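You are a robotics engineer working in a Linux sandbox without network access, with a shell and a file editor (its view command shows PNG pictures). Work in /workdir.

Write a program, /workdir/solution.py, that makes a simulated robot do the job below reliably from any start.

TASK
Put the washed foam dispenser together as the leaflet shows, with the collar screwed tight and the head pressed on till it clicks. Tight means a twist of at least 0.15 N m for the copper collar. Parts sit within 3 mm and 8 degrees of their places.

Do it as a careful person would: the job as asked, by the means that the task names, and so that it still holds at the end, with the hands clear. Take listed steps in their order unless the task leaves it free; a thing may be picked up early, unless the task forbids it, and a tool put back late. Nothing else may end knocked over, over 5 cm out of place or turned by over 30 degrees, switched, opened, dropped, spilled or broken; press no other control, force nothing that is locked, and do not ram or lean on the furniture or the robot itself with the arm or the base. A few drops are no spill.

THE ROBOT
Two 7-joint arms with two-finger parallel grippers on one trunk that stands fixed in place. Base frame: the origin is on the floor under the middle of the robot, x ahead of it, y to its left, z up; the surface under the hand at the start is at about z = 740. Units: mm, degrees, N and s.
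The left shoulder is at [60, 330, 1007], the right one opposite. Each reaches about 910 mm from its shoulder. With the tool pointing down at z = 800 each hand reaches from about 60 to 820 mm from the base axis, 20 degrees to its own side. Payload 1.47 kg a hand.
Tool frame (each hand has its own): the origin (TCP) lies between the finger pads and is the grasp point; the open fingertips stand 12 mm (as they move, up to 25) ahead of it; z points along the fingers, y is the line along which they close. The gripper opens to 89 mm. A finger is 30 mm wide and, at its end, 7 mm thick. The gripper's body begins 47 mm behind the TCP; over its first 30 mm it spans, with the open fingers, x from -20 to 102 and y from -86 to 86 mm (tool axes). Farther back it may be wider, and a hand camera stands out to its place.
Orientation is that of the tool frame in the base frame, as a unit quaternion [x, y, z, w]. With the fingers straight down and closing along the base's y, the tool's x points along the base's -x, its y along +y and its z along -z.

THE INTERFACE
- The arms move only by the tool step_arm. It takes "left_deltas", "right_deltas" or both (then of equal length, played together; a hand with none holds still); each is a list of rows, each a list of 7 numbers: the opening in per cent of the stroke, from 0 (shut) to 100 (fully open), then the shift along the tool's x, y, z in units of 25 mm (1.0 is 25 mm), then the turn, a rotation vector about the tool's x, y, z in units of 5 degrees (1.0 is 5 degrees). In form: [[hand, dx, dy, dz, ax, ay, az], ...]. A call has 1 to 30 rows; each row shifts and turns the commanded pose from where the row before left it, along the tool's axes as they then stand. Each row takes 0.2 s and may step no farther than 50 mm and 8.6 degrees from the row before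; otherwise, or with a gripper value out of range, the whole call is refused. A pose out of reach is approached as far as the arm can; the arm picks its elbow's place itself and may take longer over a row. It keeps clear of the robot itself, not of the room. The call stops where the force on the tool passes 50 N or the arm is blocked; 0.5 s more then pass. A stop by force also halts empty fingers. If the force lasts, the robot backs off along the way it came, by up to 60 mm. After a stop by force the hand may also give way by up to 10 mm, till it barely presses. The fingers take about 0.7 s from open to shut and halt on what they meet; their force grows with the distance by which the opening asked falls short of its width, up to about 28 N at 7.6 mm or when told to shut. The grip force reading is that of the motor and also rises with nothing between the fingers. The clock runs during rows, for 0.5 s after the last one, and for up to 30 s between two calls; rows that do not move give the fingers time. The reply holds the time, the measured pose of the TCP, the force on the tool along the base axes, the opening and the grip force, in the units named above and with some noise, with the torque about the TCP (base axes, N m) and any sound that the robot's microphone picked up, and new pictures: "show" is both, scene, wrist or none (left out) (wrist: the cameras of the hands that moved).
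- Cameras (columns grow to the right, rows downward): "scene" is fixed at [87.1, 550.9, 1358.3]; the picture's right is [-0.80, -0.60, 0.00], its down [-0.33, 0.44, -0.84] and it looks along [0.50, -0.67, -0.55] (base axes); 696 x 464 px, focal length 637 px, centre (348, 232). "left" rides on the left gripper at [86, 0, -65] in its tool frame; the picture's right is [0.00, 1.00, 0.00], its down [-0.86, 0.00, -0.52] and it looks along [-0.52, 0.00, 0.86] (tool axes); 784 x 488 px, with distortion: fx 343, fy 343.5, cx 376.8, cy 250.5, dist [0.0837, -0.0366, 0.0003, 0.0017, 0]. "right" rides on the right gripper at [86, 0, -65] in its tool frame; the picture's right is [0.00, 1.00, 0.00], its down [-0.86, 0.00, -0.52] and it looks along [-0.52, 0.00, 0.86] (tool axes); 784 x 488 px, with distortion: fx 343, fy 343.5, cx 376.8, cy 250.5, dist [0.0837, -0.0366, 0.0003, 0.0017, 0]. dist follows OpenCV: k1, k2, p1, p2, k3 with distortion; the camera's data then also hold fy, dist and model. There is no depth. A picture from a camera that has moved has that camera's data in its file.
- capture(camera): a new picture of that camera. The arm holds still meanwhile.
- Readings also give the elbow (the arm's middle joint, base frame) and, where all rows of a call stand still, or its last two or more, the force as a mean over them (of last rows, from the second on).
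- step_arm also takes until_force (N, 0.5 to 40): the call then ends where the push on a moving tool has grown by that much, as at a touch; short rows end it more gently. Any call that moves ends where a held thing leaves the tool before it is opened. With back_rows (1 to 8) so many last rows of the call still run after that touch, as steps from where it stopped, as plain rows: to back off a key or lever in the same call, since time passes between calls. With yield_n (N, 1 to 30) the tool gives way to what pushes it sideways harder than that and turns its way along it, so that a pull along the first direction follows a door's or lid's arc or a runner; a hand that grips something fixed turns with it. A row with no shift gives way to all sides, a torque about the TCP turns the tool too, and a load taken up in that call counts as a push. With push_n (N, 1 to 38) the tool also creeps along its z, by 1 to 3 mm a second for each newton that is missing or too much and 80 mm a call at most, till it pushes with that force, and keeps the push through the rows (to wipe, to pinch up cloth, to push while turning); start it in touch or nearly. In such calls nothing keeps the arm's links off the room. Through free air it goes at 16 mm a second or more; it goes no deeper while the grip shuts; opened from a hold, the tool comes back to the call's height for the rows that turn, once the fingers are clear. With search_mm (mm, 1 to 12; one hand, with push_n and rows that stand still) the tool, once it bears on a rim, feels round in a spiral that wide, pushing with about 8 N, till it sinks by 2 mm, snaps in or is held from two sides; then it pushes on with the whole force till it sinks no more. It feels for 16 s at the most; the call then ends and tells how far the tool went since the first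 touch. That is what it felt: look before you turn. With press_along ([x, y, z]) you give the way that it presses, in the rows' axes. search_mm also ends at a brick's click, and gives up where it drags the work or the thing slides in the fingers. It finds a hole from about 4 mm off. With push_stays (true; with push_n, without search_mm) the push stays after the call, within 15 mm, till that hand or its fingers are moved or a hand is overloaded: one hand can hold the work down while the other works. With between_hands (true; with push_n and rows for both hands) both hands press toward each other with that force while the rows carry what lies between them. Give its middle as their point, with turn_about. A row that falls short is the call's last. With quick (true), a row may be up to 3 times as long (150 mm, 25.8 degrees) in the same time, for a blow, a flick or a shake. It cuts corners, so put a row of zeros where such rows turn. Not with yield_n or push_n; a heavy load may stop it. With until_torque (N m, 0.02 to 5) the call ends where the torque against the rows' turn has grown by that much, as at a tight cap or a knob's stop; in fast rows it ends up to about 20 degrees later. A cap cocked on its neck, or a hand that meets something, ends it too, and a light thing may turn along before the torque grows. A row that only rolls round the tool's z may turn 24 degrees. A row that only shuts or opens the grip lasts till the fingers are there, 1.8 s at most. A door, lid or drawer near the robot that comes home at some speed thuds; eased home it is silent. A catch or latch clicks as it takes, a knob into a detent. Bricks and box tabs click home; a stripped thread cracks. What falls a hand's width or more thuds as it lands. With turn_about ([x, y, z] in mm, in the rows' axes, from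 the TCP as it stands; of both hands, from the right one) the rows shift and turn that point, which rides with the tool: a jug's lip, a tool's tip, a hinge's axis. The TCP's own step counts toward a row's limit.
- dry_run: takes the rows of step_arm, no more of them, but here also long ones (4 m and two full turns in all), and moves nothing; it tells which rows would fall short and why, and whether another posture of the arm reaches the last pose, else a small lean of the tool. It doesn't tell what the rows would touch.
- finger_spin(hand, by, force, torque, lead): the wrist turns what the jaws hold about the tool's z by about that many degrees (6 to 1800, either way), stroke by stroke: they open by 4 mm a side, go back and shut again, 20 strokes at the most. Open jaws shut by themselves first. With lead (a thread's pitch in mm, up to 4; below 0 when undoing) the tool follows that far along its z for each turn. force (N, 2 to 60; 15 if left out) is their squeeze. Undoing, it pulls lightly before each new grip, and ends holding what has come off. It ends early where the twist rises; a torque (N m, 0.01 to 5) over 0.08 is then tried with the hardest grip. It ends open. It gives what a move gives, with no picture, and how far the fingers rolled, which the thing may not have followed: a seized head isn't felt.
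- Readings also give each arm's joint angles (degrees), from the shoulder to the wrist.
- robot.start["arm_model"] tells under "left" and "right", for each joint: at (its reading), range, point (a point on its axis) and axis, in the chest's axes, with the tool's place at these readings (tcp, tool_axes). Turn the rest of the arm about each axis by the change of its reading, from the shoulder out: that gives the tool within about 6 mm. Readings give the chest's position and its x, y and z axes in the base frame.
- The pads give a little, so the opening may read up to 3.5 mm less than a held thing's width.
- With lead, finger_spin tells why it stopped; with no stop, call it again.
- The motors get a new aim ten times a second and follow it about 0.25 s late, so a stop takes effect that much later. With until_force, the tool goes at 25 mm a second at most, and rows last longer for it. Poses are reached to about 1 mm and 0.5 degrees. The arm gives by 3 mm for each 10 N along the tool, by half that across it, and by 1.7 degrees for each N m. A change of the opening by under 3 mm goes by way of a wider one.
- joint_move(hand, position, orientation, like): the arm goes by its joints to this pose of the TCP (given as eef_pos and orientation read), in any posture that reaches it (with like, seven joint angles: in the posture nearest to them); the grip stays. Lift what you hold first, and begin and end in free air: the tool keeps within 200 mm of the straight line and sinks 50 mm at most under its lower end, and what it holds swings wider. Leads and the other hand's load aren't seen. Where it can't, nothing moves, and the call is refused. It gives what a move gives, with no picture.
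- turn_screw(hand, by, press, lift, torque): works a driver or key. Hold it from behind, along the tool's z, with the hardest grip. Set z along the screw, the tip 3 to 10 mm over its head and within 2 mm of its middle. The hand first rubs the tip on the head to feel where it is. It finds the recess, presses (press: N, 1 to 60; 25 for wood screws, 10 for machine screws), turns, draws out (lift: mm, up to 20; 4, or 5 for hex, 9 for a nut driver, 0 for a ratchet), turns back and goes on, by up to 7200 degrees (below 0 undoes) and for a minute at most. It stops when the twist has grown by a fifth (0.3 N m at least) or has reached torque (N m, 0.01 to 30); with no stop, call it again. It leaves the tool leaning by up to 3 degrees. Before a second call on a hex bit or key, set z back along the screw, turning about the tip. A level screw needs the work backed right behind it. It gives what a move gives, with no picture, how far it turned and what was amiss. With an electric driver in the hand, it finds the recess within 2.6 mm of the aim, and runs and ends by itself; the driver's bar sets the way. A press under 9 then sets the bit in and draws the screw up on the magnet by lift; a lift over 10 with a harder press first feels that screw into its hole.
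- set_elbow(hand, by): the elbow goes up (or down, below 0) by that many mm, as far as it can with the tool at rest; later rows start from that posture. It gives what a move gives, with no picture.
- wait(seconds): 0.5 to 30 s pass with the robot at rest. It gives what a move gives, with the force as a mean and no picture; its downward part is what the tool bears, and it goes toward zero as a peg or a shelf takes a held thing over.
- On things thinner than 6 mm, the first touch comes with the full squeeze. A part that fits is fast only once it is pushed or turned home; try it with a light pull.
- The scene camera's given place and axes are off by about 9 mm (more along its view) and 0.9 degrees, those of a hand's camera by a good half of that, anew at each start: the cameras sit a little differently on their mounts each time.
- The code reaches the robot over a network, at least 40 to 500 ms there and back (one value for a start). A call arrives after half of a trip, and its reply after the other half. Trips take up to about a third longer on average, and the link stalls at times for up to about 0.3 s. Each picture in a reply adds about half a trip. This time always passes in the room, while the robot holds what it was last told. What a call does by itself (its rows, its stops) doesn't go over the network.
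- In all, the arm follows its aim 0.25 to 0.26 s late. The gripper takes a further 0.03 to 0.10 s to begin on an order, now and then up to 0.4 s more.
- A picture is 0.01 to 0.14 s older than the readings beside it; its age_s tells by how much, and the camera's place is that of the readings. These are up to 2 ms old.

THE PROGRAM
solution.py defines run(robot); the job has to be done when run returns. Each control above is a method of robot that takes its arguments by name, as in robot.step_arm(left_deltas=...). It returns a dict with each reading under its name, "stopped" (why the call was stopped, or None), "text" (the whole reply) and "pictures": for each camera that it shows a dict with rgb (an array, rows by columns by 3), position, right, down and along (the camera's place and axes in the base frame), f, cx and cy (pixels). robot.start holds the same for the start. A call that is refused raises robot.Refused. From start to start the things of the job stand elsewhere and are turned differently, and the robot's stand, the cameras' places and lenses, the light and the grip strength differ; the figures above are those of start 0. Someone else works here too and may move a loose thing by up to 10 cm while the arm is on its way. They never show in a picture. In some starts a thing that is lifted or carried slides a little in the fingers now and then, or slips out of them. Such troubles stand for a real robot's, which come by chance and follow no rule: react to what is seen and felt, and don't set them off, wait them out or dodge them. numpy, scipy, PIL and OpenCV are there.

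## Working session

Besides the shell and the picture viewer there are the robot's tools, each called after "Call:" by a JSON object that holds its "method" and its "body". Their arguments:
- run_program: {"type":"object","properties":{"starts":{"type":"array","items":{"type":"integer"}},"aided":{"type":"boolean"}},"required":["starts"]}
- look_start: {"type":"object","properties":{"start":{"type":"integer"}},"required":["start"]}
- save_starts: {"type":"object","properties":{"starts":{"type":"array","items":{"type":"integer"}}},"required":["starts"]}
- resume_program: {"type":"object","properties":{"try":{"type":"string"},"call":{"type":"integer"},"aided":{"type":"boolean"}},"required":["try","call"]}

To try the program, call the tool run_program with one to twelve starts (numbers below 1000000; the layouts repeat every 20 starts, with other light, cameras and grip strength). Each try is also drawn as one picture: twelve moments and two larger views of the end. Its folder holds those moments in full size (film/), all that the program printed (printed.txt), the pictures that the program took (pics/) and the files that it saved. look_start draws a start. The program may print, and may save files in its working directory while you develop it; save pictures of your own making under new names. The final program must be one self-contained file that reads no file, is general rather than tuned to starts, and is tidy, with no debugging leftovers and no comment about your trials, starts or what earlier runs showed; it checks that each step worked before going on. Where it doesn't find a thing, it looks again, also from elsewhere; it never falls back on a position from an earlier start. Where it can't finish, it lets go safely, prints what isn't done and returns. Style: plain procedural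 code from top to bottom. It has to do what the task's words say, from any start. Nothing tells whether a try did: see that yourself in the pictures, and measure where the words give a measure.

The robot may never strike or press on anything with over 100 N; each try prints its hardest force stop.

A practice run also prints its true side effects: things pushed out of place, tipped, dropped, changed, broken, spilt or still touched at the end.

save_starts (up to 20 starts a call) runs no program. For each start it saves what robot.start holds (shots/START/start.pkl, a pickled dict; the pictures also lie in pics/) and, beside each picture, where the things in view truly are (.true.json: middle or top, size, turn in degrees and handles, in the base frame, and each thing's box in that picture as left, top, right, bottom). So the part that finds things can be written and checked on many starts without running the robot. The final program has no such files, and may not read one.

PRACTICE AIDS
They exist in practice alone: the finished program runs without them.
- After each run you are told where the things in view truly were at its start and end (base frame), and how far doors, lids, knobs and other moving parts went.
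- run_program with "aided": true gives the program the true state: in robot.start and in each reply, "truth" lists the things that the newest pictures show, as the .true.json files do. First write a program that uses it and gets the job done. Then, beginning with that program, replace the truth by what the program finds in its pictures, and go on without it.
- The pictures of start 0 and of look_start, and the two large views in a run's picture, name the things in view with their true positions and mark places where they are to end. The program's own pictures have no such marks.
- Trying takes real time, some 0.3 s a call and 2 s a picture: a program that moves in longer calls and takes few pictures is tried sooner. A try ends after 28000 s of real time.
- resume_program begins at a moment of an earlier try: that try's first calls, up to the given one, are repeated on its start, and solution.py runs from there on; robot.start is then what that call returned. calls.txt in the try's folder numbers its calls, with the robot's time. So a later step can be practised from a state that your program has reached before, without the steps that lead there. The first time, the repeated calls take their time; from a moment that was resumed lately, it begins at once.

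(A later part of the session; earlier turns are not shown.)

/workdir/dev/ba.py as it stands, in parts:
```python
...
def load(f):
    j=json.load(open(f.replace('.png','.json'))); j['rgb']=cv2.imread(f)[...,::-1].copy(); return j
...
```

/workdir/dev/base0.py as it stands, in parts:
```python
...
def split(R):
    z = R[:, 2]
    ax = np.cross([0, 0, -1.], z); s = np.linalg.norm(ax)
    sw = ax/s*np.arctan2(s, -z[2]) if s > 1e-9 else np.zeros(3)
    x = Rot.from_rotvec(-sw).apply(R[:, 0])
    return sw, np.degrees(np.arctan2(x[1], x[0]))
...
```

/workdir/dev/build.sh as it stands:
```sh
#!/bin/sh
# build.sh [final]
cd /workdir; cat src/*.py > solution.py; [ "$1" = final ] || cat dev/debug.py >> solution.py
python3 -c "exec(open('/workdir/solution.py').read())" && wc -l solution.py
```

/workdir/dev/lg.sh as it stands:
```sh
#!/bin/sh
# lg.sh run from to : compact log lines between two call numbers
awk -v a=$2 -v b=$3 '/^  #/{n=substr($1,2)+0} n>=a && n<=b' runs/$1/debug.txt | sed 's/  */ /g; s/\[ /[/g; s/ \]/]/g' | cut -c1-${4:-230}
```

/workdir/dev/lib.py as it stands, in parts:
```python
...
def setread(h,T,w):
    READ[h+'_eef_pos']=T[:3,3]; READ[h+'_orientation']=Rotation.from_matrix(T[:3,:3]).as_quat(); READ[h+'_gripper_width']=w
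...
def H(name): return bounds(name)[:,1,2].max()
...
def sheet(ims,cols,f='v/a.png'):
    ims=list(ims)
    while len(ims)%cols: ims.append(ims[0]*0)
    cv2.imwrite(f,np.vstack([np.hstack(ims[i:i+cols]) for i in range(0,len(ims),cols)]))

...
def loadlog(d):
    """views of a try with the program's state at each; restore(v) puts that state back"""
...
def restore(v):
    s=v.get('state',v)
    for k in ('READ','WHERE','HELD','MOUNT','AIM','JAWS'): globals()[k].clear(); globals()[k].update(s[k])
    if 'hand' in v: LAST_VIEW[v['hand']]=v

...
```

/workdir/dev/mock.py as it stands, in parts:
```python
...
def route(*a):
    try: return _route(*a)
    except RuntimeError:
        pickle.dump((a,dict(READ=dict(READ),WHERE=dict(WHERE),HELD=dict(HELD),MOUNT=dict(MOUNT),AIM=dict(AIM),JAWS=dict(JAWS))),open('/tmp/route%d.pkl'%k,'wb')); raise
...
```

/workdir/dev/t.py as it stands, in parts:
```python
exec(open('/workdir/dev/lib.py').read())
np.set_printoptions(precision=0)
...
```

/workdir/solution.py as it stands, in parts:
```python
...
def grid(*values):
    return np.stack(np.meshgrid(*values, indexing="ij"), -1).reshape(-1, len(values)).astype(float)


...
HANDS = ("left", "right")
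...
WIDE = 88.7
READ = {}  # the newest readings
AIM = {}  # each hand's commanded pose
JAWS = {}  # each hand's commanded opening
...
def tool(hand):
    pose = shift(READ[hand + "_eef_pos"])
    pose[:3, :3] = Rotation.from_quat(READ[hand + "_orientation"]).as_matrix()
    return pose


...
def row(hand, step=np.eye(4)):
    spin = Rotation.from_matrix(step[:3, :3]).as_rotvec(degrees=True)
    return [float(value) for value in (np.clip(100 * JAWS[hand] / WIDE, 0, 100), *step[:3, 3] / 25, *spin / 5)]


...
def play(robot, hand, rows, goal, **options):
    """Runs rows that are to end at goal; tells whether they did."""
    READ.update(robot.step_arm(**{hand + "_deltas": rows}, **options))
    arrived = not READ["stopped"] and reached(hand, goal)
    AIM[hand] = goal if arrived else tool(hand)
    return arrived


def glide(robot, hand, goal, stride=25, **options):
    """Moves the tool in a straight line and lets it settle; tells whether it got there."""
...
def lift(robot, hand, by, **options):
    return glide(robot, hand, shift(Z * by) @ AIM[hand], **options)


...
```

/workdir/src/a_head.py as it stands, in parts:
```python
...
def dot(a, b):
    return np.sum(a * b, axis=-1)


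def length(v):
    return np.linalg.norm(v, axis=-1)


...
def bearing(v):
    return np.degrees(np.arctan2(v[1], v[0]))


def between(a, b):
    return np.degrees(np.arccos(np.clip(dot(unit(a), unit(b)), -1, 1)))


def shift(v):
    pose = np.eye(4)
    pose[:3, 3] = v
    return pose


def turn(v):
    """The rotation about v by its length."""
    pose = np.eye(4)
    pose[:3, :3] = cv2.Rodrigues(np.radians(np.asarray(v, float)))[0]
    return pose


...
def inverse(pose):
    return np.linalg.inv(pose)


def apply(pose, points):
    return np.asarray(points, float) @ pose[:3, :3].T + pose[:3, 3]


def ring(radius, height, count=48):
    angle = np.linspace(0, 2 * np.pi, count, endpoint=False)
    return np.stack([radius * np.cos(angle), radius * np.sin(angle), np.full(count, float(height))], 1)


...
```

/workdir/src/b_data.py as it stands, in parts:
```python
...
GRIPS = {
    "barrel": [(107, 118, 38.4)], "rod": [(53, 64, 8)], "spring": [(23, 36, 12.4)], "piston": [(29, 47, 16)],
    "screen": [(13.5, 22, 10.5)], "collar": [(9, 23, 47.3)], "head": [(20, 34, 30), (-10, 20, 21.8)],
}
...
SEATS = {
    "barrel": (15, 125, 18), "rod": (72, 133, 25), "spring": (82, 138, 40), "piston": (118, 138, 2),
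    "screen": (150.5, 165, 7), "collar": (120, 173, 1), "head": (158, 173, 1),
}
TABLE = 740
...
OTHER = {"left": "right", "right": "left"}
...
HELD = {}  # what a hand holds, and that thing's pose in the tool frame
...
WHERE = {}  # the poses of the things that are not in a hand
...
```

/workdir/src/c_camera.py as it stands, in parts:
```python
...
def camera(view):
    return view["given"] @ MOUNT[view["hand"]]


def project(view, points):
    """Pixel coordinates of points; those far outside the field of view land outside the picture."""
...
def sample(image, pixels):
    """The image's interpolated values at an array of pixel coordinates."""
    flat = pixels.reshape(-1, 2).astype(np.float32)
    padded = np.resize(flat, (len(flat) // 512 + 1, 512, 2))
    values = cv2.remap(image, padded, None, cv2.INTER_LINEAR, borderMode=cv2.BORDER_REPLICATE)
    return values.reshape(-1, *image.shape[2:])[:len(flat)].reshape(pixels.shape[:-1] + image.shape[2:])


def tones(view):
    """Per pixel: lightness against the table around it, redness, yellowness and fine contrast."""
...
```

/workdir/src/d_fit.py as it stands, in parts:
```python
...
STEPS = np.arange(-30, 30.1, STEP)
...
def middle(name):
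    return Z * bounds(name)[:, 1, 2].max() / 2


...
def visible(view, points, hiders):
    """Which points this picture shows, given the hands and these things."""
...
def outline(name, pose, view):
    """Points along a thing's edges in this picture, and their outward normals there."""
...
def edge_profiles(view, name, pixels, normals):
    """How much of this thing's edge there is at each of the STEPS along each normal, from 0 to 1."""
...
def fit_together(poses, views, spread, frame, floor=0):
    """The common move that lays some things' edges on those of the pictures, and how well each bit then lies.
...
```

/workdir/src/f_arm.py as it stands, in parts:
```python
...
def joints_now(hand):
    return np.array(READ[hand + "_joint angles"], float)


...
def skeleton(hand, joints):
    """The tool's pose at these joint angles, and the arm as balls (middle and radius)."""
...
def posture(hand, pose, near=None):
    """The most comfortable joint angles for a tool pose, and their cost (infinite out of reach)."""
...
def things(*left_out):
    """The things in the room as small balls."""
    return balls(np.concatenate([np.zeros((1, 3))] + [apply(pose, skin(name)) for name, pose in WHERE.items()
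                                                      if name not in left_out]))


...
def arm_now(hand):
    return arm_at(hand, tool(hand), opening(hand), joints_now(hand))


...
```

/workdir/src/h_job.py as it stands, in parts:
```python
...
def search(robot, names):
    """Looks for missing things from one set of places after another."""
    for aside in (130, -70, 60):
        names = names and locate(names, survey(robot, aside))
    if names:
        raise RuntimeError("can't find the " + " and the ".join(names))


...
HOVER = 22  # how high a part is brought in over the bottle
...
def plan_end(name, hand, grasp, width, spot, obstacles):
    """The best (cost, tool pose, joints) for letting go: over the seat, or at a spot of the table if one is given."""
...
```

```bash
cd /workdir && export OMP_NUM_THREADS=1 OPENBLAS_NUM_THREADS=1; cat >> dev/lib.py <<'E'

def tpose(v,n):
    """upright true pose of a part at a logged view"""
    t=v['state']['T'][n]
    if n=='bottle': return shift([t[0],t[1],740])
    T=shift([t[0],t[1],t[2]-H(n)/2])
    return T@turn(Z*(t[4]+180))@shift(-X*11) if n=='head' else T
E
cat > dev/dims2.py <<'E'
exec(open('/workdir/dev/lib.py').read())
import collections
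acc=collections.defaultdict(list); MM=np.arange(-2,2.01,.1); names=sys.argv[1:]
for d in sorted(glob.glob('runs/013*')):
    V,L=loadlog(d); cnt=collections.Counter(); last={}
    for v in V:
        if 'state' not in v or 'bottle' not in v['state']['WHERE']: continue
        restore(v); T=v['state']['T']
        for n in names:
            if T[n][3]>2 or np.hypot(T[n][0]-T['bottle'][0],T[n][1]-T['bottle'][1])>20: continue
            if n=='bottle' and 'barrel' not in v['held']: continue
            p=tpose(v,n); eye=camera(v)[:3,3]
            if length(eye-apply(p,2*middle(n)))>240: continue
            key=(n,v['hand'],*np.round((eye-p[:3,3])/8))
            if key in last: continue
            last[key]=1
            if len(outline(n,p,v)[0])<40: continue
            fr=camera(v).copy(); fr[:3,3]=apply(p,middle(n))
            m,e=fit_together({n:p},[v],(1.5,1.5,0,0,0,1),fr)
            if e.mean()<.35: continue
            p=m@p; pts,nor=outline(n,p,v); prof=edge_profiles(v,n,project(v,pts),nor); loc=apply(inverse(p),pts)
            mmpp=dot(pts-eye,camera(v)[:3,2])/343
            up=dot(project(v,pts+p[:3,2])-project(v,pts),nor)*mmpp
            for l,pr,k,u in zip(loc,prof,mmpp,up):
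                r=length(l[:2]); kind='side' if abs(u)<.25 else 'top' if u>.5 else 'bot' if u<-.5 else None
                if kind: acc[(n,round(r),int(round(l[2]/ (6 if kind=='side' else 1))*(6 if kind=='side' else 1)),kind)].append(np.interp(MM,STEPS*k,pr))
cur=None
for k in sorted(acc,key=lambda k:(k[0],k[3],k[2])):
    if len(acc[k])>70:
        m=np.mean(acc[k],0)
        if (k[0],k[3])!=cur: cur=(k[0],k[3]); print('\n',*cur,end=': ')
        print('r%d z%d %+.1f(%.2f)'%(k[1],k[2],MM[m.argmax()],m.max()),end='; ')
E
python3 dev/dims2.py bottle barrel rod spring > /tmp/m0 & python3 dev/dims2.py piston screen collar head > /tmp/m1; wait; cat /tmp/m0 /tmp/m1
```

```text
 barrel bot: r3 z0 +0.0(0.50); r3 z52 -0.3(0.38); r9 z55 -0.2(0.57); r9 z81 -0.2(0.34); r16 z86 +0.0(0.66); r19 z110 +0.0(0.59); r19 z118 +0.0(0.46); r13 z118 +0.4(0.34); 
 barrel side: r3 z0 -0.2(0.67); r3 z6 -0.2(0.70); r3 z12 -0.2(0.67); r3 z18 +0.0(0.67); r3 z24 +0.0(0.69); r3 z30 +0.0(0.67); r3 z36 -0.2(0.64); r3 z42 -0.1(0.61); r3 z48 +0.0(0.59); r9 z60 -0.2(0.65); r9 z66 -0.2(0.58); r9 z72 -0.2(0.61); r9 z78 -0.2(0.54); r16 z84 +0.0(0.63); r16 z90 +0.0(0.55); r16 z96 +0.0(0.50); r16 z102 +0.0(0.51); r19 z108 +0.3(0.62); r16 z108 +0.0(0.47); r19 z114 +0.3(0.64); r19 z120 +0.2(0.66); r13 z120 +0.2(0.28); 
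 barrel top: r16 z110 +0.0(0.37); r19 z118 +0.0(0.73); r13 z118 -0.5(0.34); 
 bottle bot: r19 z106 +0.0(0.20); r18 z125 -0.3(0.47); r17 z125 +0.3(0.58); 
 bottle side: r30 z30 +0.0(0.70); r30 z36 +0.0(0.72); r30 z42 +0.0(0.71); r30 z48 +0.0(0.68); r30 z54 +0.0(0.64); r30 z60 +0.0(0.70); r30 z66 +0.0(0.70); r30 z72 +0.0(0.69); r30 z78 +0.0(0.68); r30 z84 +0.0(0.69); r30 z90 +0.0(0.62); r30 z96 +0.0(0.83); r19 z108 +0.0(0.38); r20 z108 +0.0(0.48); r19 z114 +0.2(0.66); r20 z114 +0.4(0.50); r19 z120 +0.3(0.60); r20 z120 +0.4(0.54); r19 z126 +0.2(0.62); r18 z126 +0.6(0.47); r17 z126 +2.0(0.53); 
 bottle top: r28 z99 -0.2(0.70); r18 z125 +0.0(0.74); r17 z125 +1.1(0.70); 
 rod bot: r6 z0 -0.3(0.87); r4 z10 +1.7(0.44); 
 rod side: r6 z0 -0.2(0.74); r6 z6 -0.2(0.80); r6 z12 +0.0(0.71); r4 z12 +0.0(0.70); r4 z18 -0.2(0.81); r4 z24 -0.2(0.83); r4 z30 -0.2(0.82); r4 z36 -0.2(0.85); r4 z42 -0.3(0.85); r4 z48 -0.3(0.84); 
 rod top: r3 z65 -0.1(0.53); 
 spring bot: r6 z0 +0.0(0.69); 
 spring side: r6 z6 +0.0(0.69); 
 spring top: r6 z36 -1.3(0.49); 
 collar bot: r23 z0 +0.0(0.82); r11 z25 +0.0(0.43); r11 z33 -1.6(0.35); r8 z33 +0.0(0.44); 
 collar side: r23 z0 -0.3(0.77); r23 z6 +0.2(0.73); r23 z12 +0.3(0.72); r23 z18 +0.2(0.64); r11 z24 +0.3(0.38); r23 z24 +0.0(0.65); r11 z30 +0.2(0.37); r11 z36 -2.0(0.23); r8 z36 +0.0(0.28); 
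 collar top: r23 z24 +0.0(0.75); r22 z25 +0.1(0.67); r11 z33 +0.0(0.41); r8 z33 +0.0(0.51); 
 head bot: r11 z0 +0.0(0.68); r15 z22 -0.2(0.41); r37 z25 -0.3(0.45); 
 head side: r11 z0 +0.0(0.63); r11 z6 +0.0(0.68); r11 z12 +0.0(0.68); r15 z24 +0.2(0.62); r15 z30 +0.3(0.67); r38 z30 -0.1(0.60); 
 head top: r15 z33 +0.0(0.79); r14 z34 -0.2(0.64); 
 piston bot: r13 z0 -0.3(0.85); r8 z10 +0.0(0.41); r13 z10 +0.0(0.47); r8 z47 -1.5(0.28); r6 z47 +0.0(0.30); 
 piston side: r13 z0 -0.2(0.81); r13 z6 +0.0(0.71); r13 z12 +0.0(0.66); r8 z12 +0.0(0.59); r8 z18 +0.0(0.66); r8 z24 +0.0(0.70); r8 z30 +0.0(0.78); r8 z36 -0.2(0.83); r8 z42 -0.2(0.81); r8 z48 +0.0(0.68); r6 z48 +1.9(0.63); 
 piston top: r13 z10 -0.3(0.62); r8 z47 -0.2(0.57); r6 z47 +1.1(0.52); 
```

```bash
cd /workdir && cat > dev/exp.py <<'E'

def _run(robot):
    READ.update(robot.start)
    for hand in HANDS: AIM[hand], JAWS[hand] = tool(hand), WIDE
    h='left'; JAWS[h]=0; base=shift([554.3,314.6,924]-AIM[h][:3,3])@AIM[h]
    for d,p in (((1.5,0),3),((0,2.2),3),((-2.5,-1),8),((0,-1.5),2)):
        glide(robot,h,shift([*d,0])@base)
        glide(robot,h,shift([*d,-20])@base,stride=2.5,until_force=2.5)
        play(robot,h,[row(h)]*5,AIM[h],push_n=p,search_mm=4); print(READ['text'].split('\n')[-3:])
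        AIM[h]=tool(h); play(robot,h,[row(h)]*2,AIM[h])
        lift(robot,h,924-AIM[h][2,3],stride=10)
    for d in grid((-1.2,-.6,0,.6,1.2),(-1.2,-.6,0,.6,1.2)):
        glide(robot,h,shift([*d,-1])@base)
        glide(robot,h,shift([*d,-10])@base,stride=2.5,until_force=2.5)
        lift(robot,h,923-AIM[h][2,3])
E
dev/build.sh; cat dev/exp.py >> solution.py
```

```text
1535 solution.py
```

Call:
{"method": "resume_program", "body": {"try": "013_start10", "call": 88, "aided": true}}

```text
start 10: the program ran to its end; ended at 327 s after 95 calls; force stops 0; side effects: fo rod is still touched; picture: runs/014_start10/film.png
truly, at the start (base frame, mm): stoneware dispenser middle [555.0, 315.0, 802.0], turned 30.0 degrees; pump barrel middle [535.0, 61.0, 764.0], turned 91.0 degrees; valve rod middle [455.0, 135.0, 778.0], turned -90.0 degrees; pump spring middle [417.0, 117.0, 763.0], turned 16.0 degrees; pump piston middle [636.0, -88.0, 763.0], turned -108.0 degrees; foam screen middle [493.0, -12.0, 756.0], turned -158.0 degrees; copper collar middle [356.0, 51.0, 756.0], turned -46.0 degrees; foamer head middle [497.0, 200.0, 757.0], turned 66.0 degrees; small silicone mat middle [490.0, 30.0, 753.0], turned -90.0 degrees; foam dispenser leaflet middle [742.0, 165.0, 873.0], turned -84.0 degrees
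truly, at the end (base frame, mm): stoneware dispenser middle [556.0, 314.0, 802.0], turned 30.0 degrees; pump barrel middle [557.0, 314.0, 814.0], turned -128.0 degrees; valve rod middle [558.0, 314.0, 876.0], turned 104.0 degrees; pump spring middle [417.0, 117.0, 763.0], turned 16.0 degrees; pump piston middle [636.0, -88.0, 763.0], turned -108.0 degrees; foam screen middle [493.0, -12.0, 756.0], turned -158.0 degrees; copper collar middle [356.0, 51.0, 756.0], turned -46.0 degrees; foamer head middle [497.0, 200.0, 757.0], turned 66.0 degrees; foam dispenser leaflet middle [742.0, 165.0, 873.0], turned -84.0 degrees; small silicone mat middle [490.0, 30.0, 753.0], turned -90.0 degrees
  #95 t327 glide<lift l [557.4 314.1 923.6] F [-0.1 -0.3  0. ] T 0.0 0.01 w 8.0 | rod(558,314,876,2)
END 326.9 cpu 1
```

```bash
cd /workdir; dev/lg.sh 014_start10 0 20 330 | sed 's/ T [-0-9.]* [-0-9.]*//' | grep -v "^\['\|glide<lift" | cut -c1-300; dev/lg.sh 014_start10 21 99 | awk 'NR%3==2' | sed 's/.* l \[//; s/\].*//' | tr '\n' ';'
```

```text
 #1 t170 glide<_run l [555.8 314.5 923.8] F [-0.2 0.4 -1.2] w 8.0 | bottle(555,315,802,0,30) barrel(555,316,814,0) rod(557,314,876,1) spring(417,117,763,0) piston(636,-88,763,0) screen(493,-12,756,0) collar(356,51,756,0,-46) head(497,200,757,0,66) leaflet(742,165,873,0) mat(490,30,753,0)
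 #2 t171 glide<_run l [555.6 314.8 920.6] F [-0.9 0.5 0.7] w 8.0 stopped in row 4 (left hand): FORCE | barrel(555,315,814,0) rod(557,314,873,1)
 #3 t179 _run<run l [554.1 314.1 898.2] F [-0.4 0.4 0.7] w 8.0 the left tool went since the first touch: [-1.6, -0.6, -22.7] stopped in row 5 (left hand): it sank and bears again, or is held from two sides | barrel(556,314,814,0) rod(555,313,850,1)
 #4 t180 _run<run l [554.2 314.1 898.3] F [-0.3 0. 0.4] w 8.0 | rod(556,313,850,1)
 #6 t183 glide<_run l [555. 316.3 923.4] F [-0.2 0.2 -0.3] w 8.0 | rod(556,316,875,1)
 #7 t185 glide<_run l [554.5 316.9 920.1] F [-0.1 0.6 -0.6] w 8.0 stopped in row 4 (left hand): FORCE | barrel(556,314,814,0) rod(556,316,872,1)
 #8 t191 _run<run l [555.3 317. 898.] F [-1.3 -0.7 -0.3] w 8.0 the left tool went since the first touch: [0.3, 0.4, -21.8] stopped in row 5 (left hand): it sank and bears again, or is held from two sides | barrel(556,315,814,0) rod(556,316,850,1)
 #9 t192 _run<run l [555.4 317.2 898.] F [0.1 -0.6 0.] w 8.0 | bottle(555,315,803,0,30)
 #11 t195 glide<_run l [552.1 314.3 924.3] F [-0.5 -0.1 -0.1] w 8.0 | rod(553,313,876,1)
 #12 t197 glide<_run l [552.8 314.3 920.1] F [0.4 0.6 -0.1] w 8.0 stopped in row 4 (left hand): FORCE | rod(554,313,872,1)
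 #13 t200 _run<run l [553. 314.3 897.8] F [-0.2 -0.5 1.4] w 8.0 the left tool went since the first touch: [-0.5, -0.1, -20.8] stopped in row 5 (left hand): it sank and bears again, or is held from two sides | barrel(554,314,814,0) rod(554,314,850,0)
 #14 t201 _run<run l [553.1 314.3 897.8] F [-0.2 0.6 -0.5] w 8.0 | barrel(555,314,814,0)
 #16 t204 glide<_run l [554.5 312.8 923.8] F [1.2 -0.3 0.7] w 8.0 | rod(556,313,876,1)
 #17 t206 glide<_run l [554.8 313.1 920.4] F [-0.1 1.4 -0.8] w 8.0 stopped in row 4 (left hand): FORCE | barrel(555,314,814,0) rod(556,313,872,1)
 #18 t213 _run<run l [555.6 313.9 898.1] F [0.1 -0.1 0.5] w 8.0 the left tool went since the first touch: [0.3, 0.9, -22.3] stopped in row 5 (left hand): it sank and bears again, or is held from two sides | bottle(556,315,802,0,30) barrel(556,314,814,0) rod(557,314,850,1)
 #19 t214 _run<run l [555.5 313.9 898.1] F [1.3 -0.1 0.2] w 8.0 | rod(556,314,850,1)
553.2 313.1 919.2;552.6 314.5 914.3;553.8 314.2 915.;553.7 314.6 915.1;553.9 315.5 914.8;554.1 313.3 919.9;554.2 313.4 919.7;554.8 314.8 914.5;554.3 313.8 914.8;554.8 315.3 915.9;555.8 312.5 920.1;555.9 313. 919.8;555.6 313.9 918.5;555.6 314. 913.7;555.8 314.5 914.7;556.4 312. 920.1;556.2 313.5 918.7;556.9 313.5 919.;556.9 313.5 919.1;556.5 314.5 918.6;556.2 311.6 920.;556.9 312.4 919.;557.1 313. 914.1;557.6 313.1 918.8;557.4 314.3 918.6;
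```

```bash
cd /workdir && export OMP_NUM_THREADS=1 OPENBLAS_NUM_THREADS=1; cat > dev/t.py <<'E'
exec(open('/workdir/dev/lib.py').read())
import re
ims=[];im2=[]
for d in sorted(glob.glob('runs/013*')):
    m=re.search(r'#(\d+) pic.*\ncoil',open(d+'/debug.txt').read())
    if not m: continue
    V,L=loadlog(d); v=[v for v in V if v['call']==int(m[1])][0]; restore(v)
    p=tpose(v,'barrel'); c=project(v,apply(p,[[0,0,112]]))[0]; size=250;k=3.2
    im=cv2.warpAffine(v['rgb'][...,::-1],np.array([[k,0,size/2-k*c[0]],[0,k,size/2-k*c[1]]]),(size,size),flags=cv2.INTER_CUBIC); im=np.uint8(np.clip(im*(130/im.mean()),0,255)); ims.append(im.copy())
    for q in (project(v,apply(p,ring(5.5,103,12)))-c)*k+size/2: cv2.circle(im,tuple(np.int32(q*4)),3,(0,255,0),-1,cv2.LINE_AA,2)
    im2.append(im); print(d,round(90-between(camera(v)[:3,3]-apply(p,[0,0,112]),Z)))
sheet(ims+im2,len(ims))
E
python3 dev/t.py
```

```text
runs/013_start10 73
runs/013_start21 75
runs/013_start27 74
runs/013_start4 75
runs/013_start5 75
runs/013_start9 74
```

View /workdir/v/a.png

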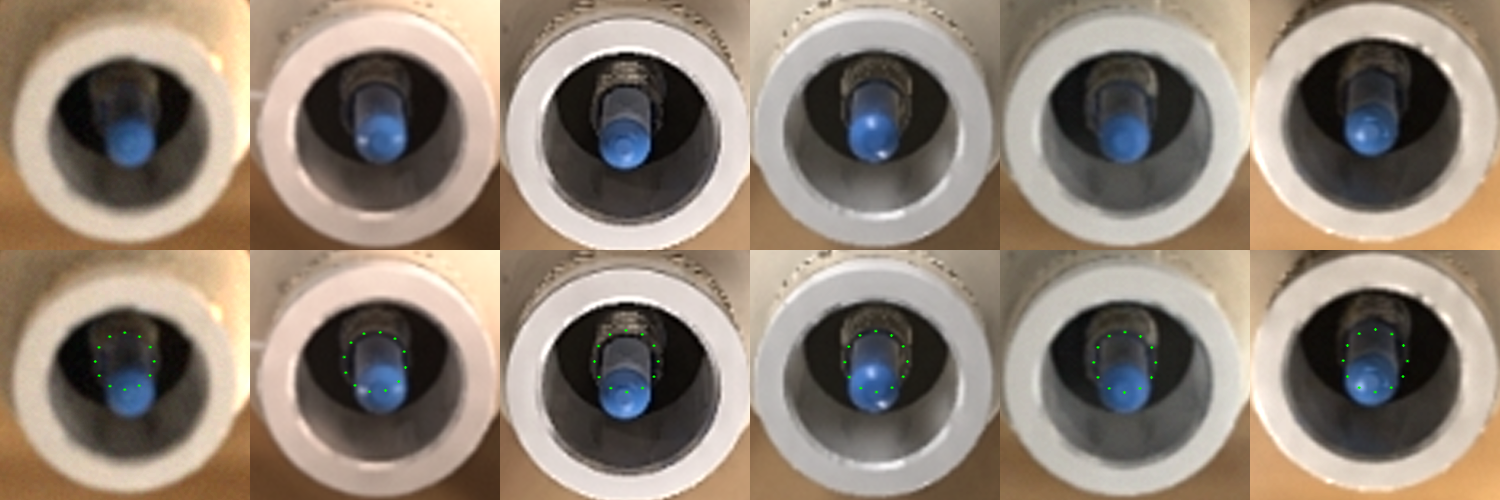

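```bash
cd /workdir && export OMP_NUM_THREADS=1 OPENBLAS_NUM_THREADS=1; cat > dev/t.py <<'E'
exec(open('/workdir/dev/lib.py').read())
for d in sorted(glob.glob('runs/013*')):
    V,L=loadlog(d); o={0:[],1:[]}
    for v in V:
        if 'state' not in v: continue
        T=v['state']['T']
        if len(T)<9 or T['rod'][2]!=845 or T['piston'][2]>800 or 790<T['spring'][2]!=840: continue
        restore(v); p=tpose(v,'barrel'); e=camera(v)[:3,3]-apply(p,[0,0,112])
        if not 10<between(e,Z)<23 or not visible(v,apply(p,ring(14,118,8)),[]).all(): continue
        fr=camera(v).copy(); p=fit_together({'barrel':p},[v],(1.5,1.5,0,0,0,0),fr,floor=864)[0]@p
        f=p@turn(Z*bearing(e))
        def warm(r,zs):
            g=grid([-25,0,25],zs); pts=np.c_[r*np.cos(np.radians(g[:,0])),r*np.sin(np.radians(g[:,0])),g[:,1]]
            return sample(tones(v),project(v,apply(f,pts)))[:,1:3].sum(1).mean()
        o[int(T['spring'][2]==840)].append('%d/%d:%.2f,%.2f'%(between(e,Z),length(e),warm(6,range(92,101,2)),warm(4,range(106,115,2))))
    print(d[-2:],'without',*o[0],'\n   with',*o[1])
E
python3 dev/t.py
```

```text
10 without 19/270:0.25,0.06 18/289:0.18,-0.06 
   with 16/196:0.31,0.05
21 without 
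   with 14/185:0.30,-0.11
22 without 14/269:0.07,-0.03 
   with
27 without 
   with 13/175:0.30,-0.06 15/180:0.29,0.03
t4 without 10/267:0.23,0.07 
   with 15/183:0.42,-0.13
t5 without 17/185:0.16,-0.02 12/255:0.21,0.20 
   with 14/186:0.38,0.17 12/255:0.36,0.17
t6 without 
   with
t9 without 
   with 15/178:0.32,0.02
```

```bash
cd /workdir; export OMP_NUM_THREADS=1 OPENBLAS_NUM_THREADS=1; cat > dev/t.py <<'E'
exec(open('/workdir/dev/lib.py').read())
np.set_printoptions(precision=0)
for s,c,n,stop in ((4,188,'collar',(606.9,105.1,961.1)),(27,20,'barrel',(526.1,-87.9,992.6))):
    S={c:s for c,h,s in pickle.load(open('runs/013_start%d/log.pkl'%s,'rb'))}; restore(S[c])
    h='left' if s==4 else 'right'; g=inverse(WHERE[n])@shift(-Z*55)@AIM[h]; HELD[h]=(n,inverse(g)); del WHERE[n]; w=GRIPS[n][0][2]
    p0=shift(Z*5)@AIM[h]; setread(h,p0,w); q0=READ[h+'_joint angles']=posture(h,p0,joints_now(h))[0]
    cost,end,j=plan_end(n,h,g,w,None,np.r_[things(),arm_now(OTHER[h])]); goal=shift(Z*(TABLE+SEATS[n][1]+HOVER-(end@inverse(g))[2,3]))@end
    r=route(h,goal,posture(h,goal,j)[0],[]); print(q0,[(p[:3,3],q) for p,q in r])
    P=np.array([skeleton(h,q)[0][:3,3] for q in np.linspace(q0,r[0][1],101)]); i=length(P-stop).argmin(); print(i,P[i]-stop)
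E
python3 dev/t.py; grep -B2 "left the tool" runs/013_start9/debug.txt | cut -c1-200
```

```text
[ 61.  37.  -0.  87.   0.  56. -64.] [(array([ 626.,  251., 1007.]), array([ 12.,  19.,  -5.,  86.,   2.,  75., 122.])), (array([577., 153., 967.]), array([ 19.,  15.,  -0.,  99.,   0.,  67., 134.]))]
73 [-0.  2.  0.]
[  16.   22.    4.  116.   51.   42. -109.] [(array([527., -88., 994.]), array([ 10.,   3.,   5., 115.,  40.,  59., -96.])), (array([ 528.,  174., 1008.]), array([29., 42.,  4., 66., 54., 78., 77.]))]
99 [1. 1. 0.]
  #599 t1012 torque<tighten r [487.3 353.4 832.7] F [ -4.3 -16.3   2.2] T 0.0 -0.2 w 59.7 
TORQUE (left) -> 0.00 
  #600 t1014 twist<tighten l [509.3 388.4 884.8] F [ 1.5  1.6 -0.4] T 0.03 0.0 w 0.0 stopped in row 5 (left hand): the held thing left the tool | bottle(496,354,803,2,-47) spring(495,353,841,2) screen
```

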